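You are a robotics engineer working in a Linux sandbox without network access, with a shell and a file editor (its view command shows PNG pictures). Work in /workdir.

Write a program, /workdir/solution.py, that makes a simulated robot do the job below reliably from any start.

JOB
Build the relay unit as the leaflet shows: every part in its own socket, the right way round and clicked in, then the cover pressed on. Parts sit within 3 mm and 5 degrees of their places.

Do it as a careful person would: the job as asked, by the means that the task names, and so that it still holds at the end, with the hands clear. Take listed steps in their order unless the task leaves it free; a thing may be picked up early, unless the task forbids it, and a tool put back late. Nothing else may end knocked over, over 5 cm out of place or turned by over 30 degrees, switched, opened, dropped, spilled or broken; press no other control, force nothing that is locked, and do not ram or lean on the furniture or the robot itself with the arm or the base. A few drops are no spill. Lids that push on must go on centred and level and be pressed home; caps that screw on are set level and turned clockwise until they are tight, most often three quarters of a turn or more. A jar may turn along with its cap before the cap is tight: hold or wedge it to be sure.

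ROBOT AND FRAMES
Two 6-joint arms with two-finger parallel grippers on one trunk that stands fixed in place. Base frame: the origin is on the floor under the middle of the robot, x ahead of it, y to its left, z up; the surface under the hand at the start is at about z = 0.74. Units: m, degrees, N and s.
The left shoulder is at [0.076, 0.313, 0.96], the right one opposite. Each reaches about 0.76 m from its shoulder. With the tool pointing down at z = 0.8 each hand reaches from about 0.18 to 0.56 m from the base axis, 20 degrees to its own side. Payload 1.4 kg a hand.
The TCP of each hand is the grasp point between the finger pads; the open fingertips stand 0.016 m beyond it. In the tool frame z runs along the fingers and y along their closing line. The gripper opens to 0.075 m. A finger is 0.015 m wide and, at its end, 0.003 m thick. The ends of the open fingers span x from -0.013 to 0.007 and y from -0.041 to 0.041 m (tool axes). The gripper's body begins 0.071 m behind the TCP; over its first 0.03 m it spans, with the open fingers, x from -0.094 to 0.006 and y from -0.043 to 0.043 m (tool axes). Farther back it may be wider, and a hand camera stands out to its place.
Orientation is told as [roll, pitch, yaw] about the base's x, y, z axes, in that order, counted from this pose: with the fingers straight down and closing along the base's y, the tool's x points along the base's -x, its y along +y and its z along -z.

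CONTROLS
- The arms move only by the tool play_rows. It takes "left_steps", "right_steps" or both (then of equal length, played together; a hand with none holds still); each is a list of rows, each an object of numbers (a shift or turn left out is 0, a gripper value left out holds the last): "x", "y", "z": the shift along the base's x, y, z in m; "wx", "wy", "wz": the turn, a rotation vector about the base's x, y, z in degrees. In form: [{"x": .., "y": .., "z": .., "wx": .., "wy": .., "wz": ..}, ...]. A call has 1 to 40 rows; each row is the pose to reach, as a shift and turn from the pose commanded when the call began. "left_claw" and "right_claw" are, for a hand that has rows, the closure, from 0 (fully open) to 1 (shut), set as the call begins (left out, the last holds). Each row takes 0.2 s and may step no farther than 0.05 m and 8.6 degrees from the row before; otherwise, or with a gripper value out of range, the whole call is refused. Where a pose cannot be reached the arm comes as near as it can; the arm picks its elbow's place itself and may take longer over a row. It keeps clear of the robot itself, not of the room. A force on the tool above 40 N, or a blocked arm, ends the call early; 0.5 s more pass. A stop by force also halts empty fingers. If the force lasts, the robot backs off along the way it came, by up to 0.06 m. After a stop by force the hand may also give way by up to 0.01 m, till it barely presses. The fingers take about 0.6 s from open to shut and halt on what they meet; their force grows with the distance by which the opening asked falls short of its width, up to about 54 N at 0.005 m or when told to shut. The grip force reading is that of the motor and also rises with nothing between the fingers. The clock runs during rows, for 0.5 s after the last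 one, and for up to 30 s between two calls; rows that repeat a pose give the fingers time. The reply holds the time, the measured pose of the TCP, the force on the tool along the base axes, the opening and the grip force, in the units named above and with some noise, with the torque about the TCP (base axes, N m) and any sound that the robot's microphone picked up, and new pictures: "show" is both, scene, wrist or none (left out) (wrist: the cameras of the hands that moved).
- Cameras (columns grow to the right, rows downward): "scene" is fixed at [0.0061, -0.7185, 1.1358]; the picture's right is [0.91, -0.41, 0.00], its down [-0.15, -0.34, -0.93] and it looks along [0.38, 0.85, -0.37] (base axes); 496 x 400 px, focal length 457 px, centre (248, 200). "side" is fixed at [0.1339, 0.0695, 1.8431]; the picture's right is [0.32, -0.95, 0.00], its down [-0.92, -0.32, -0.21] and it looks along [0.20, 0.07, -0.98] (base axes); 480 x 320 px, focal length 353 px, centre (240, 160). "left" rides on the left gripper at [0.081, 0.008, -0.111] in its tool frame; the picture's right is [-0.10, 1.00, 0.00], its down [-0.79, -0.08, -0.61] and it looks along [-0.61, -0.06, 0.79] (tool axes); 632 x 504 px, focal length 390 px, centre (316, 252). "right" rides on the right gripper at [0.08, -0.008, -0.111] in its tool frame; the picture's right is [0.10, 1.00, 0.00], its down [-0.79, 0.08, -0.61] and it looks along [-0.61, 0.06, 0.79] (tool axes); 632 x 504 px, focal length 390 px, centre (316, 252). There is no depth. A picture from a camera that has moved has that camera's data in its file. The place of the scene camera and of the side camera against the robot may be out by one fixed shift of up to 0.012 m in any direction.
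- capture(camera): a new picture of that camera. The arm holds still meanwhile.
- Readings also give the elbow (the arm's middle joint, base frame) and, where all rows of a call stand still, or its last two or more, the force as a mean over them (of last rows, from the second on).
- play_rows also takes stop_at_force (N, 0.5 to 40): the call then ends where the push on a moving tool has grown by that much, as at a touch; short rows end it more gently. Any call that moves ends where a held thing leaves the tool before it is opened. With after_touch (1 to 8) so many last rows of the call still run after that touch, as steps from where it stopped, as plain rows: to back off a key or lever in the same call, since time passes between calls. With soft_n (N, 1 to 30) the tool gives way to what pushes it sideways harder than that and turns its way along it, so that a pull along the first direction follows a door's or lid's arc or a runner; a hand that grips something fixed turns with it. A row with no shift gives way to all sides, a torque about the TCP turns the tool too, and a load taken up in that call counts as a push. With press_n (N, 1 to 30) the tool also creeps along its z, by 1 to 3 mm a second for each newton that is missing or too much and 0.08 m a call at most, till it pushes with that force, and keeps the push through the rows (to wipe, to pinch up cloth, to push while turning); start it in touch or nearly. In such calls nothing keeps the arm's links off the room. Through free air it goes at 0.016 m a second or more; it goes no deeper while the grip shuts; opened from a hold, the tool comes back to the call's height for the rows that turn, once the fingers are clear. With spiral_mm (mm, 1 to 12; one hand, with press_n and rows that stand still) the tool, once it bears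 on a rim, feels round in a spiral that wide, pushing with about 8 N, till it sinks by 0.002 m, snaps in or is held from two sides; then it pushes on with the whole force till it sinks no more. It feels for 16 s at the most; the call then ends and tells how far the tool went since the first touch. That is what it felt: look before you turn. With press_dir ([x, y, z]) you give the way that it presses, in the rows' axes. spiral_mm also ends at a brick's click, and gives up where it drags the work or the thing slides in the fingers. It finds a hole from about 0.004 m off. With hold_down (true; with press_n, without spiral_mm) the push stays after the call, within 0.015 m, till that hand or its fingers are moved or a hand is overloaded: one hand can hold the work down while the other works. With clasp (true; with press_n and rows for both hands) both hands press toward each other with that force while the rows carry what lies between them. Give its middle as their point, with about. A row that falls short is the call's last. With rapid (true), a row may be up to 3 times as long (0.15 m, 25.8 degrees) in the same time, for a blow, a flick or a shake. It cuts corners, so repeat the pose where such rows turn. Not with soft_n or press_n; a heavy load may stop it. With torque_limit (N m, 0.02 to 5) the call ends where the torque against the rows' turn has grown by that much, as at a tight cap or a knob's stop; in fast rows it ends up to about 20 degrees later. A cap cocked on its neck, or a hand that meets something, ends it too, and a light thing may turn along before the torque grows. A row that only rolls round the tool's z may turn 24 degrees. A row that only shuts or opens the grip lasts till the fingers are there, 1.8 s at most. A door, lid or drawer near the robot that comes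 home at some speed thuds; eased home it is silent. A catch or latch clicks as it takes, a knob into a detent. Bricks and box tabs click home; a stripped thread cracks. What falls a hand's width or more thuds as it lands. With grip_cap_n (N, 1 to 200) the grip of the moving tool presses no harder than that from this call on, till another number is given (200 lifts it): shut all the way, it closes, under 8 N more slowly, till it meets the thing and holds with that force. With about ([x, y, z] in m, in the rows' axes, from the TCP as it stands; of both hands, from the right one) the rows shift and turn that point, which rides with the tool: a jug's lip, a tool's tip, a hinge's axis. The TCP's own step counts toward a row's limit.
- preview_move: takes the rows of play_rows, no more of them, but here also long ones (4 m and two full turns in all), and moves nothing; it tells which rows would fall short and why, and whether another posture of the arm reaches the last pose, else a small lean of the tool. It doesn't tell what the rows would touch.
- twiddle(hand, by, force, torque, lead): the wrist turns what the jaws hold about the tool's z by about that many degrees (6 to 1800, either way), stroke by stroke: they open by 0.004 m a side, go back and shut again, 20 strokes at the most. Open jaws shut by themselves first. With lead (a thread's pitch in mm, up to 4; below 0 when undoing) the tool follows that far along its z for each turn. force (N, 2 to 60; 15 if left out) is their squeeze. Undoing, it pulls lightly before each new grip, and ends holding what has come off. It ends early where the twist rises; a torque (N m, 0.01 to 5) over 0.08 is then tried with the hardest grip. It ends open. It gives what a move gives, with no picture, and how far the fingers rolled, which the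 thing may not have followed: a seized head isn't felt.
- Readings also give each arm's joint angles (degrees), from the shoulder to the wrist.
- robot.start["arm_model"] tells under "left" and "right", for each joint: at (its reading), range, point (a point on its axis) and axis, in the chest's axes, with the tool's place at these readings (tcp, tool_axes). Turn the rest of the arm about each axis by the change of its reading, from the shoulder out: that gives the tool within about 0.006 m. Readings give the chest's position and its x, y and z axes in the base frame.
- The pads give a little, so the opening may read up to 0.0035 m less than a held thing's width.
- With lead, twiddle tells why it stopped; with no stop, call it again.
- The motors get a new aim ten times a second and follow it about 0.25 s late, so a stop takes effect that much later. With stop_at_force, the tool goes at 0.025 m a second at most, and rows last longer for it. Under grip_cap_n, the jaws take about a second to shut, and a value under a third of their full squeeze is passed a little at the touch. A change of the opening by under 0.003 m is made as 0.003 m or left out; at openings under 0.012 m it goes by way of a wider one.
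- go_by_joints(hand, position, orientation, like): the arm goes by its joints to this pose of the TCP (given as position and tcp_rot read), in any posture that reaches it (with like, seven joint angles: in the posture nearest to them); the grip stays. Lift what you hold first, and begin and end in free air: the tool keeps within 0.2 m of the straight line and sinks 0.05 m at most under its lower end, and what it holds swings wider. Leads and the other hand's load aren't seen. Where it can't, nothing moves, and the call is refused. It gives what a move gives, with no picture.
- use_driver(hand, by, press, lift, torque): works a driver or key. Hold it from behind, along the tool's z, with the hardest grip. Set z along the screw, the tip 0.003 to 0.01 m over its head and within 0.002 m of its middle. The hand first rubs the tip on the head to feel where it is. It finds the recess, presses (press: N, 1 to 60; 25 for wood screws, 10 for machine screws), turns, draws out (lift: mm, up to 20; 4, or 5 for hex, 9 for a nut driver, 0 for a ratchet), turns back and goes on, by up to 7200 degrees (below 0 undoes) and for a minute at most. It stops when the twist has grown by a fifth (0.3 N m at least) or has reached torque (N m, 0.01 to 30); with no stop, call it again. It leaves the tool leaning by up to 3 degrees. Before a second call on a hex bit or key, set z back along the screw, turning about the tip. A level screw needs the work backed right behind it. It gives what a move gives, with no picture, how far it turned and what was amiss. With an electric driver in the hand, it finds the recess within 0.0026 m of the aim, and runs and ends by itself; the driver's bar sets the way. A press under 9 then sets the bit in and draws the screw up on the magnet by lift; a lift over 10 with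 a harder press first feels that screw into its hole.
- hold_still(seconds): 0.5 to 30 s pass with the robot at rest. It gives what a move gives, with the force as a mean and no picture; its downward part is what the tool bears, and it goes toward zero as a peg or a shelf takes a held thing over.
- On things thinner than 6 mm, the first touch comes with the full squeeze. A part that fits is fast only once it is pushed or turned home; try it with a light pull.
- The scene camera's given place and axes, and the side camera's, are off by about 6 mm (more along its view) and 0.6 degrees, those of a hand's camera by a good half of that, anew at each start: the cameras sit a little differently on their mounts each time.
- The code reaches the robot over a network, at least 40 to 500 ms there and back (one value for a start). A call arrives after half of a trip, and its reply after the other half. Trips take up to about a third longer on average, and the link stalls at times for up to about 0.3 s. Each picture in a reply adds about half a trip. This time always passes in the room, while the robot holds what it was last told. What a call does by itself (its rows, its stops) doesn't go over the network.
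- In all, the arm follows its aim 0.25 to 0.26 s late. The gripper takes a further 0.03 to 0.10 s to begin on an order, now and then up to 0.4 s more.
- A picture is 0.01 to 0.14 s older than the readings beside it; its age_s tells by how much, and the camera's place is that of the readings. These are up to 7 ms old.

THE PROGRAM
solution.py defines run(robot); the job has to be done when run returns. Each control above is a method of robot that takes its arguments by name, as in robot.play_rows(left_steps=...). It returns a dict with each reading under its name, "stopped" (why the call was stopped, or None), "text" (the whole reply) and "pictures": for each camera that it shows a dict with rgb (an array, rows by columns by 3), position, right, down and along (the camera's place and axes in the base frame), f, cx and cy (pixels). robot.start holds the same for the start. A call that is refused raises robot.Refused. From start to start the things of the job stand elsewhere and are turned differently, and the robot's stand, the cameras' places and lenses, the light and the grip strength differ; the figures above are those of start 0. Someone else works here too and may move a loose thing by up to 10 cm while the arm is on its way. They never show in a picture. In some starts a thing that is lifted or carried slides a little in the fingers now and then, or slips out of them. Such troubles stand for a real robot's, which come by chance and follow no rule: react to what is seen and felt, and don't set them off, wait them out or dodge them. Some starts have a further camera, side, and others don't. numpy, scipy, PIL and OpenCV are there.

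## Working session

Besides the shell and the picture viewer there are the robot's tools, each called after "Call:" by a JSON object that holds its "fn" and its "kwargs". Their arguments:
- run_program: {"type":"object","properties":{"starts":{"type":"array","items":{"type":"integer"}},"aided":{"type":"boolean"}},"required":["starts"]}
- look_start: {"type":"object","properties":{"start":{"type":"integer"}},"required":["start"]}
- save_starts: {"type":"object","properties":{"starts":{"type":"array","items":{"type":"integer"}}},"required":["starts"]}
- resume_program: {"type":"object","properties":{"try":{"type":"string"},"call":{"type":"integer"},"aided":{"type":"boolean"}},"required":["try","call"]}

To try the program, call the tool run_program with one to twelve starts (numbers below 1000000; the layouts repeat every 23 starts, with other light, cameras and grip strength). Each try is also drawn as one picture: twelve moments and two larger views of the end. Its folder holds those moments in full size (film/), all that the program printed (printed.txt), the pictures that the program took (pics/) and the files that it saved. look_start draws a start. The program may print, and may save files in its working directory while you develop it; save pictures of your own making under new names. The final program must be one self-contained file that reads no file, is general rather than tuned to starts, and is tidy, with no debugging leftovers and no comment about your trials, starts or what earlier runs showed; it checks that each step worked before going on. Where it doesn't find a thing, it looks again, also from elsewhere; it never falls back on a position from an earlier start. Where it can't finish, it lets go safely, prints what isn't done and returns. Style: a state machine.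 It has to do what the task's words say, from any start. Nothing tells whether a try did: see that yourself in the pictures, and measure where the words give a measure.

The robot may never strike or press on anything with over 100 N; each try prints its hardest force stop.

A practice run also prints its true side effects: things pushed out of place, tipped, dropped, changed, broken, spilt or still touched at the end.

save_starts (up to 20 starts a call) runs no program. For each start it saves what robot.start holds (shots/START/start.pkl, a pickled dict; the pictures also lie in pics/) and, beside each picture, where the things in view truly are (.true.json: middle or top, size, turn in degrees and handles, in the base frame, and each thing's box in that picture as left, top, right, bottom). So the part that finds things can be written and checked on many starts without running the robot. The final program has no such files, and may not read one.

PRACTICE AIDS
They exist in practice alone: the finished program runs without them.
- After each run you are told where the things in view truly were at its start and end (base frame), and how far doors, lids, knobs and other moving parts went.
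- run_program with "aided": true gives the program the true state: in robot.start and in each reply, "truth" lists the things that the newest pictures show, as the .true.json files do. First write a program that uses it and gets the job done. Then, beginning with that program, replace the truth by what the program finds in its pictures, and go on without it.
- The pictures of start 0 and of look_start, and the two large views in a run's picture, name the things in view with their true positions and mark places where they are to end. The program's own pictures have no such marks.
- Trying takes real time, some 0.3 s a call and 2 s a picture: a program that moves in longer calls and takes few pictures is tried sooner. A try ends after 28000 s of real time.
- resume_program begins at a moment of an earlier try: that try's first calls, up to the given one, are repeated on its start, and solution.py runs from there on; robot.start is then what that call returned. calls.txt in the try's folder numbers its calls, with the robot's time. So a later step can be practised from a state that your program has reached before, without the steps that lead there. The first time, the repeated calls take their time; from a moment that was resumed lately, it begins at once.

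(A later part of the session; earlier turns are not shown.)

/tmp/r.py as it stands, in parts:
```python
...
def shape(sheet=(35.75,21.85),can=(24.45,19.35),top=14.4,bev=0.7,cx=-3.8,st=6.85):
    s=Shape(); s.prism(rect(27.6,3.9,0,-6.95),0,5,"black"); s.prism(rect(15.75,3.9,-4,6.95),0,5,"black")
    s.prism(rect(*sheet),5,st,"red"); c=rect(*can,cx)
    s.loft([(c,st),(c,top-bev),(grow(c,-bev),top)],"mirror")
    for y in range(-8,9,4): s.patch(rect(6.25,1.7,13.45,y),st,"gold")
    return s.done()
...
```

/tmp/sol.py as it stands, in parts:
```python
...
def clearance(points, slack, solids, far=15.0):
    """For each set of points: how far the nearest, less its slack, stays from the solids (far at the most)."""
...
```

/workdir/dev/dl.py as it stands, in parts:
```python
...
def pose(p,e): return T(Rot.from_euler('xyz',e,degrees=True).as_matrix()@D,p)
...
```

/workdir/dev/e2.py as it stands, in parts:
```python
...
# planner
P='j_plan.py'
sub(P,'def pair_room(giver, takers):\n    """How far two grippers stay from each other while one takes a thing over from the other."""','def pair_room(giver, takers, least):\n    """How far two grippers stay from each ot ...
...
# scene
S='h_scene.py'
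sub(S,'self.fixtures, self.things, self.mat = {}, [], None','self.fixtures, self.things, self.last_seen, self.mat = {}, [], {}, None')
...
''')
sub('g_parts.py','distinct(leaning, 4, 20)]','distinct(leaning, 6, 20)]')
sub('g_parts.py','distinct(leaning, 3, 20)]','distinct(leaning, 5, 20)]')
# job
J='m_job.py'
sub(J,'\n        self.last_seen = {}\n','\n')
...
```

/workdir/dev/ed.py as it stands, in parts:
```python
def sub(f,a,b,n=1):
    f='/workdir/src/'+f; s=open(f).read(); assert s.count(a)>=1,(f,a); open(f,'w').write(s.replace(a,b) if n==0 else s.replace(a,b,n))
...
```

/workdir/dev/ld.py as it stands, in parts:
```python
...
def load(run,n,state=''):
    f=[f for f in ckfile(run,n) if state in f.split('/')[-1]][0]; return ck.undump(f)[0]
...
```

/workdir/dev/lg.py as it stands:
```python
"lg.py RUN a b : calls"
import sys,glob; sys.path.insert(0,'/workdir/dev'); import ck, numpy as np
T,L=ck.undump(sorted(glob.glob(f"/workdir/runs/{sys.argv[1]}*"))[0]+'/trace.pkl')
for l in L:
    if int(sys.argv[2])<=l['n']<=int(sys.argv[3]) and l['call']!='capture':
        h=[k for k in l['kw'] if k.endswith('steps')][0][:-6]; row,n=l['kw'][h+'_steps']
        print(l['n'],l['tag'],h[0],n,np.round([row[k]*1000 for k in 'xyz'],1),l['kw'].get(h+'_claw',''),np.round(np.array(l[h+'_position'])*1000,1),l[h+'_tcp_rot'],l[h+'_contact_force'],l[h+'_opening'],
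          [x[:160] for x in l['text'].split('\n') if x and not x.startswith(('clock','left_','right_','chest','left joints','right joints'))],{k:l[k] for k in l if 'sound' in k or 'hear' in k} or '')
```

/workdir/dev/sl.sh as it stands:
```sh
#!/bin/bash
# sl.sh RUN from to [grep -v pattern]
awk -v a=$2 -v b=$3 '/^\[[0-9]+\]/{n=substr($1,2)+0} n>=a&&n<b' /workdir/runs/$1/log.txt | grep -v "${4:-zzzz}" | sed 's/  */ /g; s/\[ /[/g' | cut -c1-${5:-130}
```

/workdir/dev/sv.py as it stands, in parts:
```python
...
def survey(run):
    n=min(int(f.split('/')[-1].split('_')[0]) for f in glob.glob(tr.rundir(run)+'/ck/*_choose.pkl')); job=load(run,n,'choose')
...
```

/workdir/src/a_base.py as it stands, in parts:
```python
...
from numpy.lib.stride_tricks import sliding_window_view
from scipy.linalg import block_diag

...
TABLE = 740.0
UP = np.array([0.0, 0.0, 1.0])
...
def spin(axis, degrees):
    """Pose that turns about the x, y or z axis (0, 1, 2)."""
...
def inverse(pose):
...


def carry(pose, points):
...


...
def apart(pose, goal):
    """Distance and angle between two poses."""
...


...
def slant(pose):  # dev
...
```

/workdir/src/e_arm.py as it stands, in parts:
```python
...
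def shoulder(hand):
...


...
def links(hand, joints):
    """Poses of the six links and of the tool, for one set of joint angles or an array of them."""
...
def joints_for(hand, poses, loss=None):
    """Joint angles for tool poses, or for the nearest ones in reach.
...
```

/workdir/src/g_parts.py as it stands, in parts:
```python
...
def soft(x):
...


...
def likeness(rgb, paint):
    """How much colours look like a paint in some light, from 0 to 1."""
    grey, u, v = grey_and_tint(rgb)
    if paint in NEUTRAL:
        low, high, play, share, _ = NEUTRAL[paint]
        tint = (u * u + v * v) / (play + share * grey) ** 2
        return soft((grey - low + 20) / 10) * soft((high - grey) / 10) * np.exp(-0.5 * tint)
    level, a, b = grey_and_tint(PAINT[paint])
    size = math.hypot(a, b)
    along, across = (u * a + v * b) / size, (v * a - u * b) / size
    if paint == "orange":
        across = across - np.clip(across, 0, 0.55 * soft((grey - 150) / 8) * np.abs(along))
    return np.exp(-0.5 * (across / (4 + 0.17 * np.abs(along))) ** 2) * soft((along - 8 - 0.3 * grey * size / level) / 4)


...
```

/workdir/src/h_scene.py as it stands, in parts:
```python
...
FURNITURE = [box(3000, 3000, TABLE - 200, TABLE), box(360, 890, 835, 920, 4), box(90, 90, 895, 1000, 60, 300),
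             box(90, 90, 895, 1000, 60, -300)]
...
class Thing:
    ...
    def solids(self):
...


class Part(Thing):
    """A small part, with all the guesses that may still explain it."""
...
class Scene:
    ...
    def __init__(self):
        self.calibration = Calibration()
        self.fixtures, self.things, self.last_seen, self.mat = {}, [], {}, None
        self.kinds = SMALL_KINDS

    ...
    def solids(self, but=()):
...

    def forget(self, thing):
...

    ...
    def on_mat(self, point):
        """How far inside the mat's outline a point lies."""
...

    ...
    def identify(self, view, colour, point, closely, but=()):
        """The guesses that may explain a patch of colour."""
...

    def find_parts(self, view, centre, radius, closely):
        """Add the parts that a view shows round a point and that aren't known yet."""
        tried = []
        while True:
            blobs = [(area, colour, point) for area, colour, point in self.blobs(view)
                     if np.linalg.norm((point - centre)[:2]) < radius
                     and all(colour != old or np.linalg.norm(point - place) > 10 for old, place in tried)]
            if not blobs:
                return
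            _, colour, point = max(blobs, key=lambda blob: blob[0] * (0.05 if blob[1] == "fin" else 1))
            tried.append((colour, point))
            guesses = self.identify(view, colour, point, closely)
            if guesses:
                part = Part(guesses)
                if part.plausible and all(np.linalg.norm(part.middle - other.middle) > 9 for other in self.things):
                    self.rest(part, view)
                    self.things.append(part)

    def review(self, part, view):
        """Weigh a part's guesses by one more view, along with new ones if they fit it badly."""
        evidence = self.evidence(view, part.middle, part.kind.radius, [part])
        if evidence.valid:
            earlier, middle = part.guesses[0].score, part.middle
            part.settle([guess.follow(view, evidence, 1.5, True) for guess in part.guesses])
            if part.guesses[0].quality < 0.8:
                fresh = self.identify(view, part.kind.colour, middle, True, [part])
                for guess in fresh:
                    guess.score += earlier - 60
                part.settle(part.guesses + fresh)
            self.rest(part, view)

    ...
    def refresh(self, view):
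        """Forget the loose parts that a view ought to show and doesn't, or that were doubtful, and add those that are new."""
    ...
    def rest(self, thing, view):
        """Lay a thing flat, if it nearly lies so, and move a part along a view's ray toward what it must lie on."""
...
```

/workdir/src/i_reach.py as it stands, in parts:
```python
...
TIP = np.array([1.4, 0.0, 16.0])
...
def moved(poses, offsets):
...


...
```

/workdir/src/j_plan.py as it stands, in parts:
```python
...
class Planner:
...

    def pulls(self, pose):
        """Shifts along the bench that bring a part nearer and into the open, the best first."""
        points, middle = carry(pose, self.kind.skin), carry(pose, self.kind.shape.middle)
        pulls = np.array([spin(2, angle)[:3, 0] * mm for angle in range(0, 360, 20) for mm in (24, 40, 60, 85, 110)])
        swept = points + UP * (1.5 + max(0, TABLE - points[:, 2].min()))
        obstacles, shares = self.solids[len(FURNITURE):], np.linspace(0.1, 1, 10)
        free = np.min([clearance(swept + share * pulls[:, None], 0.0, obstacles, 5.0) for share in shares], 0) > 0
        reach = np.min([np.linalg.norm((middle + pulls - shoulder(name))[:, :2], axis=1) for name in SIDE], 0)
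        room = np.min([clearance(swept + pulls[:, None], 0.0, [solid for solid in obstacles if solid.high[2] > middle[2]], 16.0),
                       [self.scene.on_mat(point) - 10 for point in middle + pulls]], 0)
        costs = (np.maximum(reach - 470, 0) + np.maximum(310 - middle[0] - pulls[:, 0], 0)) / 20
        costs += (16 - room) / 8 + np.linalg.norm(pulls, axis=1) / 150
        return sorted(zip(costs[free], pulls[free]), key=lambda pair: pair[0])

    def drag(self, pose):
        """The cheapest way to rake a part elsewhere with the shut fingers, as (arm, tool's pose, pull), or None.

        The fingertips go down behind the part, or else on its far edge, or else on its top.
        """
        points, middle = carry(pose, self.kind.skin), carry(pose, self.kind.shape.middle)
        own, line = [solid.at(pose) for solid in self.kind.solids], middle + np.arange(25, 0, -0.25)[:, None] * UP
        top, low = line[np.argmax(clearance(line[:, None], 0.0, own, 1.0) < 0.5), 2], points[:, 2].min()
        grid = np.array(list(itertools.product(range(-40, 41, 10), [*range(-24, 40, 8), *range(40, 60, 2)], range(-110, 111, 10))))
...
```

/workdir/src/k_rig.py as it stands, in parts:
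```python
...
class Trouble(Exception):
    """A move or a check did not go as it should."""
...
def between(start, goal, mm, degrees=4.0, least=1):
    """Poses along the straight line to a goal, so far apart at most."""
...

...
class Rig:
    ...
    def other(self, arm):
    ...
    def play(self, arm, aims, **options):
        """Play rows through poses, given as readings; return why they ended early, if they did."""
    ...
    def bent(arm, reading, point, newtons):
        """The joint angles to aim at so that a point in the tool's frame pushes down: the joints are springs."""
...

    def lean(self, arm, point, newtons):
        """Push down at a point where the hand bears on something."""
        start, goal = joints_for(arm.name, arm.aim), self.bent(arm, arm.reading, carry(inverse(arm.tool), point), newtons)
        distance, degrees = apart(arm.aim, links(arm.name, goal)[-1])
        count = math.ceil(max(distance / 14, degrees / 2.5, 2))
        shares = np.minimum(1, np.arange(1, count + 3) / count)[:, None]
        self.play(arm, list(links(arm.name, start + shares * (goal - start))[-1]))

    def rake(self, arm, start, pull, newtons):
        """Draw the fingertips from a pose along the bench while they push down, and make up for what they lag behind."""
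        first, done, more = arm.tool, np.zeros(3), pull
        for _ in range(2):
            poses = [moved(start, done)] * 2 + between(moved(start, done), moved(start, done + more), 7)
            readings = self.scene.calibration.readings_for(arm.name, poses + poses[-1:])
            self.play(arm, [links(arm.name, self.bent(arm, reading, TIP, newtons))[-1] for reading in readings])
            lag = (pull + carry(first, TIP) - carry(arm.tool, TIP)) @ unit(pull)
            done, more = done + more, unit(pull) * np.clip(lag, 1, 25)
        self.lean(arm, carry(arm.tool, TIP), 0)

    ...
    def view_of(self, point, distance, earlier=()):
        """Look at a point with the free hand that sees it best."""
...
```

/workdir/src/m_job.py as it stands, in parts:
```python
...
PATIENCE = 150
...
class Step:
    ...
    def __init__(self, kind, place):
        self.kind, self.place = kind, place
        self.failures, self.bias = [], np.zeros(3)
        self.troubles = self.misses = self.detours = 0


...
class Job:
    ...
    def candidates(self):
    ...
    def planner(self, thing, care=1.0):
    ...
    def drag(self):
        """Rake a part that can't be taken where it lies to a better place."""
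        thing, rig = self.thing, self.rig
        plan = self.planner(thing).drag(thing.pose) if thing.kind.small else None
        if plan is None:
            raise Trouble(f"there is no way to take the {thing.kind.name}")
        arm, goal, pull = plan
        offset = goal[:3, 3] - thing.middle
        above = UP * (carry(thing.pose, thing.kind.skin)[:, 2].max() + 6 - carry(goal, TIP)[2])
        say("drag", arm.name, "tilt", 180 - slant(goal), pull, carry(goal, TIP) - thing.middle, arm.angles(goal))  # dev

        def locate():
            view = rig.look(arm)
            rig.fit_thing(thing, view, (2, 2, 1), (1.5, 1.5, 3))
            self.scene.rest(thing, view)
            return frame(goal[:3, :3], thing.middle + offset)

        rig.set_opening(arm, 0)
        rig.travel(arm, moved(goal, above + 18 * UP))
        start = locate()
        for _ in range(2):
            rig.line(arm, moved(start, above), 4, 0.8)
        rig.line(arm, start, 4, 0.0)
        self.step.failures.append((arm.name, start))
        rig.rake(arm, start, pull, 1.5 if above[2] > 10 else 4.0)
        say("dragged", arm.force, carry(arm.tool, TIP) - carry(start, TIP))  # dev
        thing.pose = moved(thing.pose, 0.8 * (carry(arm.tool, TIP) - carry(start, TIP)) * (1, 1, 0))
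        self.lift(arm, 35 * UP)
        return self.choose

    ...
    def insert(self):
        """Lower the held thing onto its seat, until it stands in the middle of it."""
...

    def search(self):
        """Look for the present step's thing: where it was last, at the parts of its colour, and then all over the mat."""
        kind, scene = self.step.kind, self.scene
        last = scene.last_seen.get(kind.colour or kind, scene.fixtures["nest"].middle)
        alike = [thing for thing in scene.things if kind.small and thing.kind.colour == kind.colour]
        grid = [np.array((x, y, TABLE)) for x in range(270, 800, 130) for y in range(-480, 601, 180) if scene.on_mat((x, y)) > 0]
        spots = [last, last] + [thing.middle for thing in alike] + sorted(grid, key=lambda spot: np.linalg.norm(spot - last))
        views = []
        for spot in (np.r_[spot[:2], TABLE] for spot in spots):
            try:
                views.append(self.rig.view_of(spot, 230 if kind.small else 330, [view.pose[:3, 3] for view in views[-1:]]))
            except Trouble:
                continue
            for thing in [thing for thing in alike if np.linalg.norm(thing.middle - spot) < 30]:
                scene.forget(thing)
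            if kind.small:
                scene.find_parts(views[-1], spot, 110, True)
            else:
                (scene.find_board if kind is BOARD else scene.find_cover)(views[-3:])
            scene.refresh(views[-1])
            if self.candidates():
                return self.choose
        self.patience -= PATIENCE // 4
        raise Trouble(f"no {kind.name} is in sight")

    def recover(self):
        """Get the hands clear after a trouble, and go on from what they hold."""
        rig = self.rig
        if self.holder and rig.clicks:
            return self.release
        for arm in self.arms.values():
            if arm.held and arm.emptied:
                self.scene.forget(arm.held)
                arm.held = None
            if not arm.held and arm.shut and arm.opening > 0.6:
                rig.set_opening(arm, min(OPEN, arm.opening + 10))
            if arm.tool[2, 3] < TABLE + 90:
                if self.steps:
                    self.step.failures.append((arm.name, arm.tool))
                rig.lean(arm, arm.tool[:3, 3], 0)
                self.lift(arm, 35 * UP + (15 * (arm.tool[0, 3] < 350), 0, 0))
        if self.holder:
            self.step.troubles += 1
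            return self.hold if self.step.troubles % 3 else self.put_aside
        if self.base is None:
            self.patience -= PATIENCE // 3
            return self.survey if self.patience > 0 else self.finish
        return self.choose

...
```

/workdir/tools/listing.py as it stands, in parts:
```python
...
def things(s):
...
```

```bash
cd /workdir; dev/sl.sh 040_start12 925 965 'xxxx' 170; python dev/lg.py 040_start12 944 951; echo; dev/sl.sh 040_start9 1050 1070 'xxxx' 170; python dev/lg.py 040_start9 1060 1066; dev/sl.sh 040_start9 429 446 'xxxx' 170; python dev/lg.py 040_start9 438 444
```

```text
[930] 955s hold heat sink
 held 0.83 [0.7 -0.1 0.2 0.1 0.4 -0. ]
 plan left insert 3.47 0.41
[931] 956s insert heat sink
 held 0.67 [0.7 0. -1.2 -0.1 1.6 -0.1]
 thing unit 0.76 [0.9 0.2 0.4 -0.1 -0.1 -0.2]
 held 0.77 [0.5 0.1 -1.1 0.5 -1.7 0. ]
 thing unit 0.70 [-1.2 0.5 -0.1 -0.1 0. 0.2]
 close in 10.10 [0.2 0.7 -0.7] 0.72 1.38
 held 0.81 [0.4 0.1 -0.5 -0.1 -0.6 -0.1]
 thing unit 0.71 [0.3 -0.2 -0.2 -0.1 -0. -0.1]
 close in 10.10 [-0.8 1. -0.4] 1.23 0.95
 held 0.85 [-0.1 -0. -0.1 -0. 0.7 0.2]
 thing unit 0.70 [0.4 -0.1 -0.2 0. 0. 0. ]
 close in 10.10 [0.4 -1.4 0.5] 1.43 0.81
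 held 0.82 [0.2 0. -0.1 -0. -0.6 -0. ]
 thing unit 0.70 [0.1 -0.1 -0.2 0.1 -0. -0.1]
 close in 10.10 [-0.6 0.2 -0.8] 0.67 0.59
 held 0.79 [0.2 -0. -0.1 0.6 0. 0.4]
 thing unit 0.69 [-0.1 0.3 -0.3 -0.3 0. 0. ]
 lowered [0.2 -0.8 1.1 -0.4 0. 0.8] 1.05 [-2.4 0.5 5.4] 0
[943] 970s push heat sink
 held 0.74 [0.1 0. -0.1 0.3 0. 0.2]
 thing unit 0.71 [-1.2 -1. -1.8 -0.3 0.1 -0.1]
 leant [-0.3 1. 1. -0.3 0.8 -178.9] [-0.9 0.5 9. ]
 pushed 17 [-0.3 0.1 15.9] 1
[946] 974s release heat sink
[949] 976s choose radio module
[949] 976s inspect radio module
 first 296.96 0.89 [-0. -0. 1.] [433.5 470.4 755.5]
[951] 979s pick radio module
 plan left insert 2.08 tilt 0.00 grasp 0.67 20.00 0.00
 thing radio module 0.90 [0.4 0.4 0.4 0.5 -0.1 0.8]
 thing radio module 0.87 [0.4 -0.5 0.2 0.5 -0.3 -0.2]
 close in 14 [0.8 0.3 -1.3] 0.83 0.28
 down [0.4 -0.5 1.6] 0.00
 down [0.3 -0.2 -0.5] 0.00
 gripped 18.70 of 20.00 off [-0.4 -0. 0.5 -0. 0.1 0. ]
[960] 984s hold radio module
 held 0.82 [0.2 -0.2 1.4 0.2 -0.1 -0.3]
 plan left insert 1.26 0.81
[961] 985s insert radio module
 held 0.81 [-0.2 0. 0.3 -0. -0.6 -0.1]
 thing unit 0.80 [2. 3.2 3.2 1.7 -0.1 -0.5]
 held 0.84 [-0.2 -0. 0.3 -0.1 0.2 -0. ]
 thing unit 0.80 [-0.2 -0.3 -0.4 0.1 0.1 -0.1]
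 close in 14.00 [-2.2 1.1 -2.6] 2.43 0.38
 held 0.85 [-0.1 0. 0.2 0. 0.1 -0. ]
 thing unit 0.79 [-0.6 0.6 0.2 -0. 0.1 0.2]
 close in 14.00 [-0.5 0.7 -1. ] 0.90 0.33
 held 0.84 [-0.1 -0. 0.2 -0. -0. 0.1]
 thing unit 0.80 [0.1 -0.3 -0.2 -0. -0. 0. ]
 close in 14.00 [0.8 0.4 0.3] 0.88 0.36
 held 0.84 [-0. 0.1 0.1 0.1 -0.2 -0. ]
 thing unit 0.79 [-0.9 0.2 0.2 0. -0.1 0.1]
 close in 14.00 [0.8 0.5 0.6] 0.91 0.43
 held 0.85 [0. 0. -0. -0. 0.2 0. ]
 thing unit 0.79 [0.9 -0.2 -0.2 0. 0.1 -0.1]
 lowered [0.1 -0.1 1.7 -0. -0.1 -0.1] 0.14 [1.6 -0.4 3.9] 0
944 push l 7 [-39.6  19.1 -28.3]  [383.  150.4 785.4] [-2.4, -43.4, 2.0] [-0.9, 0.5, 9.0] 0.031 [] 
946 push l 6 [-39.4  19.3 -21.9]  [380.5 151.1 782.6] [-1.7, -42.9, 1.5] [-0.3, 0.1, 15.9] 0.031 ["left hand out of reach, approached as far as the arm can: row 4 (row 4: the arm would meet the robot's body; short by 0.008 m and 2.0 degrees)", 'heard: snap'] {'heard': 'snap'}
947 release l 4 [0. 0. 0.]  [380.5 151.2 782.5] [-1.7, -42.9, 1.5] [-0.4, 1.6, 16.3] 0.031 [] 
948 release l 1 [0. 0. 0.] 0.4933333333333333 [379.2 150.8 780.4] [-2.8, -43.0, 2.3] [0.6, -0.6, 0.5] 0.0378 ['stops so far: 1, the hardest at 40 N', 'stopped in row 1 (left hand): the force on the tool passed its limit at 40 N (the readings are from after the stop); the commanded pose is now the measured one'] 
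949 release l 6 [-0.   0.1 29.8]  [371.4 155.2 802.6] [-1.7, -40.8, 1.1] [1.5, -2.5, -2.0] 0.0378 ['stops so far: 1, the hardest at 40 N'] 
950 inspect l 14 [ 71.5 330.6  -6.3]  [443.6 485.3 798.7] [-2.1, -8.0, 55.4] [-1.3, -1.4, 0.5] 0.0378 ['stops so far: 1, the hardest at 40 N'] 

[1052] 953s choose blue fuse
[1052] 953s inspect blue fuse
 first 60.31 0.71 [-0. 1. 0.] [647.4 -279.7 742.6]
 review 265.18 0.80 [-0. 1. 0.]
[1056] 958s pick blue fuse
[1056] 958s drag blue fuse
 drag right tilt 46.00 [4.2 23.6 0. ] [-2.9 -16.6 2.7] [-5.2 59.8 72.6 9.4 32. -108.5]
 thing blue fuse 0.89 [-0.9 -0.5 -0.1 0.4 -0.1 0.3]
 dragged [0.4 -0.4 0. ] [4.6 12.8 -0.6]
[1066] 963s choose blue fuse
[1066] 963s inspect blue fuse
 first 38.60 0.74 [-0. 1. 0.] [652.2 -271.8 742.5]
 review 260.90 0.79 [-0. 1. 0.]
 review 282.35 0.81 [-0. 1. 0.]
1060 drag r 6 [  0.3  -1.7 -17.5]  [ 639.2 -300.7  746.2] [-40.1, -16.2, 118.3] [-0.8, 0.1, 0.4] 0.0 [] 
1061 drag r 2 [-0.  -0.7 -0.4]  [ 639.9 -301.5  745.3] [-39.9, -16.3, 118.1] [-1.0, 0.3, 0.1] 0.0 [] 
1062 drag r 3 [-0.6 -0.1 -5.4]  [ 639.5 -301.9  741.1] [-39.9, -16.3, 118.1] [-0.7, 0.1, 1.3] 0.0 [] 
1063 drag r 7 [-20.3  20.7 -29.5]  [ 638.1 -297.5  737.8] [-38.1, -16.4, 115.0] [-5.5, -2.7, 8.1] 0.0 [] 
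1064 drag r 6 [ 3.2 18.3 -1. ]  [ 643.4 -288.7  739.1] [-38.2, -15.4, 114.8] [-1.5, 0.7, 1.0] 0.0 ['stops so far: 1, the hardest at 40 N', 'stopped in row 6 (right hand): the force on the tool passed its limit at 40 N (the readings are from after the stop); the commanded pose is now the measured one'] 
1065 drag r 4 [ 0. -0.  0.]  [ 643.5 -288.9  739.2] [-38.2, -15.4, 114.8] [0.4, -0.4, 0.0] 0.0 ['stops so far: 1, the hardest at 40 N'] 
1066 drag r 6 [ 0.3 -0.  35.1]  [ 640.7 -288.   768. ] [-37.6, -15.8, 114.5] [1.0, -0.3, -2.1] 0.0 ['stops so far: 1, the hardest at 40 N'] 
[429] 485s choose red fuse
[429] 485s inspect red fuse
 first 11.62 0.72 [0. 1. 0.] [552.6 -425.9 742.4]
 review 377.23 0.90 [-0. 1. 0.]
[433] 491s pick red fuse
 plan right move 15.64 tilt 30.00 grasp 1.61 18.90 10.00
 thing red fuse 0.90 [-2.9 -0.1 0.4 0.1 0.2 -0. ]
 thing red fuse 0.89 [1.8 0.2 -0.3 0.2 0.5 -0.5]
 close in 14 [0.5 3.4 -1.4] 3.05 0.47
 thing red fuse 0.87 [0.2 0.1 0. 0.3 0.1 -0.5]
 close in 14 [-0.5 1.1 -1.5] 1.07 0.32
 down [-0.5 -0.9 2.1] 2.50
 gripped 17.90 of 18.90 off [0.1 0.1 -2.4 0.2 0.1 0.2]
[443] 497s hold red fuse
 held 0.78 [-2.5 0.1 -1.3 -0.2 5.6 0.1]
 plan right set down 21.11 2.37
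[444] 498s put_aside red fuse
439 pick r 8 [ 0.6  3.  -1.1]  [ 555.5 -422.5  768.9] [-5.4, 29.7, -123.3] [-1.1, 0.0, 1.0] 0.036 [] 
441 pick r 8 [  1.5   3.7 -17.4]  [ 556.5 -419.5  756. ] [-6.1, 29.7, -123.7] [-2.8, 1.3, 2.8] 0.0359 [] 
442 pick r 1 [0. 0. 0.] 1.0 [ 559.1 -420.4  755.7] [-5.1, 30.0, -123.3] [-0.8, -0.3, 1.1] 0.0179 ['heard: thud'] {'heard': 'thud'}
443 pick r 6 [-1.6 -7.9 33.9]  [ 554.7 -423.   777.6] [-6.2, 29.9, -123.9] [1.0, 0.4, -0.7] 0.0179 [] 
```

```bash
cd /workdir; cp -r src old/src_040; cat > /tmp/e.py <<'E'
from ed import *
sub('g_parts.py','''    return np.exp(-0.5 * (across / (4 + 0.17 * np.abs(along))) ** 2) * soft((along - 8 - 0.3 * grey * size / level) / 4)
''','''    palest = 8 + 0.3 * grey * (size / level if a < 0 and b < 0 else min(size / level, 0.6))
    return np.exp(-0.5 * (across / (4 + 0.17 * np.abs(along))) ** 2) * soft((along - palest) / 4)
''')
sub('g_parts.py','''"""How much colours look like a paint in some light, from 0 to 1."""''','''"""How much colours look like a paint in some light, from 0 to 1; glare makes paints pale, but pale blue is the mat."""''')
sub('h_scene.py','''        self.fixtures, self.things, self.last_seen, self.mat = {}, [], {}, None
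''','''        self.fixtures, self.things, self.last_seen, self.hints, self.mat = {}, [], {}, [], None
''')
between('h_scene.py','    def find_parts(','    def review(','''    def find_parts(self, view, centre, radius, closely):
        """Add the parts that a view shows round a point and that aren't known yet; other patches are kept as hints."""
        tried, patches = [], self.blobs(view)
        while True:
            blobs = [(area, colour, point) for area, colour, point in patches
                     if np.linalg.norm((point - centre)[:2]) < radius
                     and all(colour != old or np.linalg.norm(point - place) > 10 for old, place in tried)]
            if not blobs:
                break
            _, colour, point = max(blobs, key=lambda blob: blob[0] * (0.05 if blob[1] == "fin" else 1))
            tried.append((colour, point))
            guesses = self.identify(view, colour, point, closely)
            if guesses:
                part = Part(guesses)
                if part.plausible and all(np.linalg.norm(part.middle - other.middle) > 9 for other in self.things):
                    self.rest(part, view)
                    self.things.append(part)
                    patches = self.blobs(view)
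        self.hints += [(colour, point) for _, colour, point in patches if colour != "fin"]
        known = [(thing.kind.colour, thing.middle) for thing in self.things if thing.kind.small]
        self.hints = [(colour, point) for colour, point in self.hints
                      if all(colour != other or np.linalg.norm(point - place) > 25 for other, place in known)]

    def hint(self, colour):
        """Take out the latest hint at a part of some colour, along with those near it; None if there is none."""
        latest = next((point for other, point in reversed(self.hints) if other == colour), None)
        self.hints = [(other, point) for other, point in self.hints if other != colour or np.linalg.norm(point - latest) > 30]
        return latest

''')
between('m_job.py','    def search(','    def recover(','''    def search(self):
        """Look for the present step's thing: where it was last, at hints and parts of its colour, and all over the mat."""
        kind, scene, step = self.step.kind, self.scene, self.step
        last = scene.last_seen.get(kind.colour or kind, scene.fixtures["nest"].middle)
        alike = [thing for thing in scene.things if kind.small and thing.kind.colour == kind.colour]
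        grid = [np.array((x, y, TABLE)) for x in range(290 - 65 * (step.searches % 2), 800, 130)
                for y in range(-480 - 45 * (step.searches % 4), 601, 180) if scene.on_mat((x, y)) > -30]
        spots = [last, last] + [thing.middle for thing in alike] + sorted(grid, key=lambda spot: np.linalg.norm(spot - last))
        views, followed = [], []
        while spots:
            hint = scene.hint(kind.colour) if len(followed) < 12 else None
            if hint is not None and sum(np.linalg.norm(hint - old) < 40 for old in followed) < 3:
                followed.append(hint)
                spots.insert(0, hint)
            spot = np.r_[spots.pop(0)[:2], TABLE]
            try:
                views.append(self.rig.view_of(spot, 230 if kind.small else 330, [view.pose[:3, 3] for view in views[-2:]]))
            except Trouble:
                continue
            for thing in [thing for thing in alike if np.linalg.norm(thing.middle - spot) < 30]:
                scene.forget(thing)
            if kind.small:
                scene.find_parts(views[-1], spot, 110, True)
            else:
                (scene.find_board if kind is BOARD else scene.find_cover)(views[-3:])
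            scene.refresh(views[-1])
            if self.candidates():
                return self.choose
        step.searches += 1
        self.patience -= PATIENCE // 4
        raise Trouble(f"no {kind.name} is in sight")

''')
sub('m_job.py','self.troubles = self.misses = self.detours = 0','self.troubles = self.misses = self.detours = self.searches = 0')
sub('m_job.py','''        thing.pose = moved(thing.pose, 0.8 *''','''        self.scene.hints.append((thing.kind.colour, thing.middle))
        thing.pose = moved(thing.pose, 0.8 *''')
between('j_plan.py','    def pulls(','    def drag(','''    def ways_to_go(self, places, obstacles):
        """Cost of dragging a part on from some places, round the obstacles, until it lies within easy reach."""
        x, y = np.mgrid[200:880:10, -650:651:10]
        lines = np.stack([x, y, 0 * x], -1).reshape(-1, 1, 3) + (places[0, 2] + np.array([[0], [15], [30]])) * UP
        room = clearance(lines, 0.7 * self.kind.radius, obstacles, 16.0).reshape(x.shape)
        reach = np.hypot(x - shoulder("left")[0], np.abs(y) - shoulder("left")[1])
        costs = (np.maximum(reach - 470, 0) + np.maximum(310 - x, 0) + 16 - room) / 8
        tolls, steps = 3 * (room < 0) + np.maximum(reach - 620, 0) / 200, np.hypot(*np.mgrid[-1:2, -1:2]) / 3
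        for _ in range(50):
            costs = np.minimum(costs, ndimage.grey_erosion(costs, structure=-steps) + tolls)
        return ndimage.map_coordinates(costs, ((places[:, :2] - (x.min(), y.min())) / 10).T, order=1, mode="nearest")

    def pulls(self, pose):
        """Shifts along the bench that bring a part nearer and into the open, the best first."""
        points, middle = carry(pose, self.kind.skin), carry(pose, self.kind.shape.middle)
        pulls = np.array([spin(2, angle)[:3, 0] * mm for angle in range(0, 360, 15) for mm in (24, 40, 60, 85, 110)])
        swept = points + UP * (1.5 + max(0, TABLE - points[:, 2].min()))
        obstacles, shares = self.solids[len(FURNITURE):], np.linspace(0.1, 1, 10)
        free = np.min([clearance(swept + share * pulls[:, None], 0.0, obstacles, 5.0) for share in shares], 0) > 0
        tall = [solid for solid in obstacles if solid.high[2] > middle[2]]
        room = np.min([clearance(swept + pulls[:, None], 0.0, tall, 16.0),
                       [self.scene.on_mat(point) - 10 for point in middle + pulls]], 0)
        costs = self.ways_to_go(middle + pulls, tall) + (16 - room) / 16 + np.linalg.norm(pulls, axis=1) / 150
        return sorted(zip(costs[free], pulls[free]), key=lambda pair: pair[0])

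''')
sub('a_base.py','from scipy.linalg import block_diag','from scipy import ndimage\nfrom scipy.linalg import block_diag')
between('k_rig.py','    def lean(','    def rake(','''    def lean(self, arm, point, newtons):
        """Push down at a point where the hand bears on something; a push that is cut short goes on as it is felt."""
        point = carry(inverse(arm.tool), point)
        start, goal = joints_for(arm.name, arm.aim), self.bent(arm, arm.reading, point, newtons)
        distance, degrees = apart(arm.aim, links(arm.name, goal)[-1])
        count = math.ceil(max(distance / 14, degrees / 2.5, 2))
        shares = np.minimum(1, np.arange(1, count + 3) / count)[:, None]
        if self.play(arm, list(links(arm.name, start + shares * (goal - start))[-1])) == "out of reach":
            arm.aim = links(arm.name, self.bent(arm, arm.reading, point, arm.force[2]))[-1]

''')
E
cd dev; PYTHONPATH=. python /tmp/e.py; cd ..; cat > /tmp/a.py <<'E'
import sys; sys.path.insert(0,'/workdir/dev')
from ld import *
for run,ns in (('040_start9',(333,405,419,598,614,656,1056)),('040_start12',(698,715,730,747,763,779))):
  for n in ns:
    job=load(run,n,'drag'); t=job.thing; sc=job.scene
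    pl=job.planner(t); t0=time.time()
    ps=pl.pulls(t.pose); t1=time.time()-t0
    d=pl.drag(t.pose)
    print(n,t.kind.name,t.middle,[(round(c,1),*p[:2].round()) for c,p in ps[:1]],d and (d[0].name,d[2],carry(d[1],TIP)-t.middle,round(180-slant(d[1]))),'%.1f %.1f'%(t1,time.time()-t0))
E
python /tmp/a.py 2>&1 | sed 's/np.float64//g'
```

```text
333 red fuse [ 751.  -307.1  742.4] [((6.1), (-78.0), (-78.0))] ('right', array([-55. , -95.3,   0. ]), array([0. , 0. , 5.1]), 54) 0.0 0.7
405 red fuse [ 735.2 -328.6  742.5] [((5.5), (-78.0), (-78.0))] ('right', array([-77.8, -77.8,   0. ]), array([0. , 0. , 5.1]), 54) 0.0 0.6
419 red fuse [ 656.3 -385.5  742.5] [((2.0), (-106.0), (-28.0))] ('right', array([-106.3,  -28.5,    0. ]), array([19.6,  5.3,  2. ]), 40) 0.0 0.5
598 blue fuse [ 705.7 -243.4  742.7] [((6.2), (-55.0), (95.0))] ('right', array([-55. ,  95.3,   0. ]), array([ 10.2, -17.6,   2.1]), 44) 0.0 0.5
614 blue fuse [ 649.8 -216.2  742.9] [((5.2), (-28.0), (106.0))] ('right', array([-28.5, 106.3,   0. ]), array([  5.3, -19.6,   1.7]), 32) 0.0 0.5
656 blue fuse [ 654.6 -270.3  742.6] [((5.5), (-0.0), (-110.0))] ('right', array([  -0., -110.,    0.]), array([ 0. , 16.7,  4. ]), 40) 0.0 0.4
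1056 blue fuse [ 646.8 -276.5  742.6] [((5.2), (-0.0), (-110.0))] ('right', array([  -0., -110.,    0.]), array([ 0. , 16.9,  2.9]), 32) 0.0 0.9
698 terminal block [ 231.1 -153.1  746.8] [((2.4), (28.0), (-106.0))] ('right', array([  28.5, -106.3,    0. ]), array([-4.8, 17.8, -3.5]), 16) 0.0 0.3
715 terminal block [ 226.2 -188.5  746.9] [((1.7), (55.0), (-95.0))] ('right', array([ -0., -60.,   0.]), array([ 0. , 17.4, -3.5]), 16) 0.0 0.7
730 terminal block [ 227.9 -168.8  746.8] [((2.5), (28.0), (-106.0))] ('right', array([ -0., -85.,   0.]), array([ 0. , 17.4, -3.3]), 16) 0.0 0.7
747 terminal block [ 222.6 -194.5  746.9] [((1.8), (55.0), (-95.0))] ('right', array([ 55. , -95.3,   0. ]), array([0. , 0. , 8.1]), 24) 0.0 0.6
763 terminal block [ 223.2 -194.8  746.9] [((1.8), (55.0), (-95.0))] ('right', array([ 55. , -95.3,   0. ]), array([0. , 0. , 8.7]), 24) 0.0 0.8
779 terminal block [ 224.4 -193.   750. ] [((1.8), (55.0), (-95.0))] ('right', array([ 55. , -95.3,   0. ]), array([-6.1, 10.5,  5.1]), 24) 0.0 0.8
```

```bash
cd /workdir; sed -i 's/if a < 0 and b < 0 else min/if paint in ("blue", "navy") else min/' src/g_parts.py; cat > /tmp/a.py <<'E'
import sys; sys.path.insert(0,'/workdir/dev')
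from sv import *
import collections
for run in ('040_start9','040_start12','040_start13','040_start14'):
    job,views,L=survey(run); sc=job.scene; sc.hints=[]
    old=[t for t in sc.things if t.kind.small]
    sc.things=[t for t in sc.things if not t.kind.small]; t0=time.time()
    for radius, view in itertools.product((250, 450), sorted(views, key=lambda view: view.pose[2, 3])):
        sc.find_parts(view, view.pose[:3, 3], radius, False)
    truth={(q['name'],*np.round(q['centre'],2)):q for l in L[:34] if l.get('truth') for q in l['truth']}.values()
    def rate(things):
        c=collections.Counter(s.kind.name for s in job.steps if s.kind.small); bad=[]
        for t in things:
            d=min([np.linalg.norm(np.array(q['centre'][:2])*1e3-t.middle[:2]) for q in truth if t.kind.name in q['name']],default=999)
            if d>20: bad.append((t.kind.name,t.middle.round()))
            else: c[t.kind.name]-=1
        return 'missing',[(k,v) for k,v in c.items() if v],'phantom',bad
    print(run,'%.0fs'%(time.time()-t0)); print('  old',*rate(old)); print('  new',*rate([t for t in sc.things if t.kind.small])); print('  hints',[(c,*p[:2].round().astype(int).tolist()) for c,p in sc.hints])
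E
python /tmp/a.py
```

```text
040_start9 8s
  old missing [('radio module', 1)] phantom [('red fuse', array([671., 338., 750.]))]
  new missing [('radio module', 1)] phantom [('red fuse', array([671., 338., 750.]))]
  hints [('orange', 399, -120), ('orange', 679, 341)]
040_start12 10s
  old missing [] phantom []
  new missing [] phantom [('red fuse', array([422., 476., 751.]))]
  hints [('orange', 423, 481), ('orange', 424, 478)]
040_start13 15s
  old missing [('red fuse', 1)] phantom []
  new missing [('red fuse', 1)] phantom []
  hints [('red', 318, 6), ('orange', 635, 11), ('orange', 634, 20), ('orange', 635, 20), ('orange', 633, 12), ('red', 319, 3), ('orange', 632, 11), ('orange', 634, 20), ('red', 318, 16), ('red', 318, 6), ('red', 319, 3), ('red', 318, 16)]
040_start14 13s
  old missing [] phantom []
  new missing [] phantom []
  hints [('orange', 615, 202)]
```

Call:
{"fn": "run_program", "kwargs": {"starts": [9,13,0,15], "aided": true}}

```text
start 9: the program ran to its end; ended at 2512 s after 1320 calls; force stops 0; side effects: none; picture: runs/041_start9/film.png
truly, at the start (base frame, m): relay board middle [0.36, 0.32, 0.766], turned 175.0 degrees; orange relay middle [0.756, 0.422, 0.746], turned 103.0 degrees; red fuse middle [0.747, -0.31, 0.742], turned 60.0 degrees; terminal block middle [0.357, -0.067, 0.747], turned 33.0 degrees; blue relay middle [0.612, 0.296, 0.754], turned 166.0 degrees; yellow fuse middle [0.396, -0.13, 0.742], turned 127.0 degrees; terminal block middle [0.545, -0.253, 0.755], turned 90.0 degrees; blue relay middle [0.639, 0.219, 0.754], turned -158.0 degrees; blue fuse middle [0.702, -0.244, 0.742], turned 72.0 degrees; terminal block middle [0.673, -0.348, 0.747], turned 169.0 degrees; orange relay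 middle [0.516, 0.323, 0.751], turned 161.0 degrees; green fuse middle [0.534, -0.173, 0.75], turned -134.0 degrees; terminal block middle [0.521, -0.095, 0.748], turned 170.0 degrees; radio module middle [0.687, 0.337, 0.748], turned -170.0 degrees; heat sink middle [0.362, 0.15, 0.75], turned 163.0 degrees; clear cover middle [0.383, -0.301, 0.763], turned -79.0 degrees
truly, at the end (base frame, m): relay board middle [0.533, 0.051, 0.775], turned -90.0 degrees; orange relay middle [0.533, -0.021, 0.781], turned -89.0 degrees; red fuse middle [0.572, 0.123, 0.775], turned -90.0 degrees; terminal block middle [0.357, -0.067, 0.747], turned 33.0 degrees; blue relay middle [0.533, 0.092, 0.78], turned -91.0 degrees; terminal block middle [0.545, -0.254, 0.755], turned 90.0 degrees; blue relay middle [0.533, 0.01, 0.78], turned -90.0 degrees; blue fuse middle [0.572, 0.01, 0.775], turned 89.0 degrees; terminal block middle [0.621, -0.425, 0.747], turned 178.0 degrees; orange relay middle [0.533, 0.123, 0.78], turned -90.0 degrees; green fuse middle [0.351, 0.075, 0.742], turned 52.0 degrees; terminal block middle [0.521, -0.095, 0.748], turned 170.0 degrees; radio module middle [0.687, 0.337, 0.748], turned -170.0 degrees; heat sink middle [0.362, 0.15, 0.75], turned 163.0 degrees; clear cover middle [0.383, -0.301, 0.763], turned -79.0 degrees; board rest middle [0.39, 0.341, 0.748], turned -92.0 degrees
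calls 1320 troubles 0 left 8 1242s

start 13: the program ran to its end; ended at 1670 s after 977 calls; force stops 0; side effects: none; picture: runs/041_start13/film.png
truly, at the start (base frame, m): relay board middle [0.341, 0.226, 0.769], turned 171.0 degrees; orange relay middle [0.483, 0.417, 0.746], turned 148.0 degrees; red fuse middle [0.326, 0.009, 0.742], turned -116.0 degrees; terminal block middle [0.315, 0.063, 0.747], turned -114.0 degrees; blue relay middle [0.645, 0.264, 0.746], turned -96.0 degrees; yellow fuse middle [0.647, 0.017, 0.742], turned -96.0 degrees; terminal block middle [0.644, -0.21, 0.747], turned -39.0 degrees; blue relay middle [0.548, 0.223, 0.754], turned -46.0 degrees; blue fuse middle [0.537, -0.153, 0.742], turned 18.0 degrees; terminal block middle [0.628, -0.412, 0.747], turned 63.0 degrees; orange relay middle [0.551, 0.305, 0.754], turned -78.0 degrees; green fuse middle [0.314, -0.092, 0.742], turned -7.0 degrees; terminal block middle [0.546, -0.234, 0.756], turned -79.0 degrees; radio module middle [0.619, 0.364, 0.754], turned 37.0 degrees; heat sink middle [0.522, 0.153, 0.754], turned 122.0 degrees; clear cover middle [0.331, -0.263, 0.763], turned -92.0 degrees
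truly, at the end (base frame, m): relay board middle [0.482, -0.001, 0.775], turned -90.0 degrees; orange relay middle [0.482, -0.073, 0.78], turned -90.0 degrees; red fuse middle [0.521, 0.071, 0.775], turned 90.0 degrees; terminal block middle [0.44, 0.071, 0.775], turned -90.0 degrees; blue relay middle [0.482, -0.042, 0.78], turned -90.0 degrees; yellow fuse middle [0.521, 0.04, 0.775], turned 90.0 degrees; terminal block middle [0.44, -0.073, 0.775], turned -90.0 degrees; blue relay middle [0.482, 0.04, 0.78], turned -90.0 degrees; blue fuse middle [0.521, -0.042, 0.775], turned -90.0 degrees; terminal block middle [0.44, -0.042, 0.775], turned -90.0 degrees; orange relay middle [0.482, 0.071, 0.78], turned -90.0 degrees; green fuse middle [0.521, -0.073, 0.775], turned 91.0 degrees; terminal block middle [0.44, 0.04, 0.775], turned -91.0 degrees; radio module middle [0.521, -0.001, 0.773], turned -90.0 degrees; heat sink middle [0.441, -0.001, 0.775], turned 90.0 degrees; clear cover middle [0.482, 0.0, 0.787], turned -90.0 degrees
hand_over: the hands did not meet
hand_over: the fingers did not close on the radio module as they should
calls 977 troubles 0 left 0 964s

start 0: the program ran to its end; ended at 1730 s after 1030 calls; force stops 0; side effects: none; picture: runs/041_start0/film.png
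truly, at the start (base frame, m): relay board middle [0.284, 0.487, 0.769], turned -57.0 degrees; orange relay middle [0.719, 0.421, 0.746], turned 136.0 degrees; red fuse middle [0.258, -0.068, 0.742], turned -7.0 degrees; terminal block middle [0.257, 0.076, 0.747], turned 67.0 degrees; blue relay middle [0.503, 0.389, 0.754], turned -98.0 degrees; yellow fuse middle [0.579, 0.057, 0.742], turned -33.0 degrees; terminal block middle [0.313, 0.081, 0.747], turned -20.0 degrees; blue relay middle [0.485, 0.277, 0.754], turned 90.0 degrees; blue fuse middle [0.499, -0.274, 0.742], turned 88.0 degrees; terminal block middle [0.649, -0.132, 0.747], turned -105.0 degrees; orange relay middle [0.578, 0.421, 0.751], turned -9.0 degrees; green fuse middle [0.598, -0.219, 0.742], turned -145.0 degrees; terminal block middle [0.445, -0.116, 0.755], turned -105.0 degrees; radio module middle [0.581, 0.207, 0.748], turned 94.0 degrees; heat sink middle [0.566, 0.563, 0.75], turned 51.0 degrees; clear cover middle [0.326, -0.225, 0.763], turned 92.0 degrees
truly, at the end (base frame, m): relay board middle [0.432, 0.15, 0.775], turned -90.0 degrees; orange relay middle [0.433, 0.078, 0.78], turned -90.0 degrees; red fuse middle [0.471, 0.222, 0.775], turned -90.0 degrees; terminal block middle [0.391, 0.108, 0.775], turned -90.0 degrees; blue relay middle [0.432, 0.191, 0.78], turned -90.0 degrees; yellow fuse middle [0.471, 0.191, 0.775], turned 90.0 degrees; terminal block middle [0.39, 0.19, 0.775], turned -90.0 degrees; blue relay middle [0.433, 0.109, 0.78], turned -90.0 degrees; blue fuse middle [0.472, 0.109, 0.775], turned -90.0 degrees; terminal block middle [0.391, 0.077, 0.775], turned -90.0 degrees; orange relay middle [0.432, 0.222, 0.78], turned -90.0 degrees; terminal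 block middle [0.39, 0.221, 0.775], turned -90.0 degrees; radio module middle [0.471, 0.15, 0.773], turned -90.0 degrees; heat sink middle [0.391, 0.149, 0.775], turned -89.0 degrees; clear cover middle [0.432, 0.15, 0.787], turned 90.0 degrees; board rest middle [0.325, 0.445, 0.748], turned -85.0 degrees
hand_over: the hands did not meet
calls 1030 troubles 0 left 0 1002s

start 15: the program ran to its end; ended at 2432 s after 1422 calls; force stops 0; side effects: none; picture: runs/041_start15/film.png
truly, at the start (base frame, m): relay board middle [0.379, 0.421, 0.769], turned 90.0 degrees; orange relay middle [0.719, 0.481, 0.746], turned -104.0 degrees; red fuse middle [0.666, -0.123, 0.75], turned 176.0 degrees; terminal block middle [0.622, -0.192, 0.755], turned -7.0 degrees; blue relay middle [0.605, 0.385, 0.754], turned 3.0 degrees; yellow fuse middle [0.399, 0.215, 0.742], turned 15.0 degrees; terminal block middle [0.341, -0.108, 0.747], turned -104.0 degrees; blue relay middle [0.655, 0.239, 0.746], turned -125.0 degrees; blue fuse middle [0.429, -0.068, 0.742], turned 141.0 degrees; terminal block middle [0.572, -0.255, 0.747], turned 87.0 degrees; orange relay middle [0.53, 0.439, 0.754], turned -180.0 degrees; green fuse middle [0.372, -0.003, 0.742], turned 102.0 degrees; terminal block middle [0.453, 0.001, 0.747], turned 107.0 degrees; radio module middle [0.674, 0.404, 0.752], turned -130.0 degrees; heat sink middle [0.554, 0.573, 0.75], turned -125.0 degrees; clear cover middle [0.467, -0.195, 0.763], turned -90.0 degrees
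truly, at the end (base frame, m): relay board middle [0.533, 0.15, 0.775], turned -90.0 degrees; orange relay middle [0.533, 0.078, 0.78], turned -90.0 degrees; red fuse middle [0.572, 0.222, 0.775], turned 90.0 degrees; terminal block middle [0.491, 0.078, 0.775], turned -90.0 degrees; blue relay middle [0.533, 0.191, 0.78], turned -91.0 degrees; yellow fuse middle [0.572, 0.191, 0.775], turned -90.0 degrees; terminal block middle [0.491, 0.222, 0.775], turned -90.0 degrees; blue relay middle [0.533, 0.109, 0.78], turned -90.0 degrees; blue fuse middle [0.572, 0.109, 0.775], turned -90.0 degrees; terminal block middle [0.491, 0.191, 0.775], turned -90.0 degrees; orange relay middle [0.533, 0.222, 0.78], turned -90.0 degrees; green fuse middle [0.572, 0.078, 0.775], turned -90.0 degrees; terminal block middle [0.491, 0.109, 0.775], turned -90.0 degrees; radio module middle [0.572, 0.15, 0.773], turned -90.0 degrees; heat sink middle [0.492, 0.15, 0.775], turned 90.0 degrees; clear cover middle [0.533, 0.15, 0.787], turned -90.0 degrees
hand_over: the hands did not meet
hand_over: the hands did not meet
calls 1422 troubles 1 left 0 1311s
```

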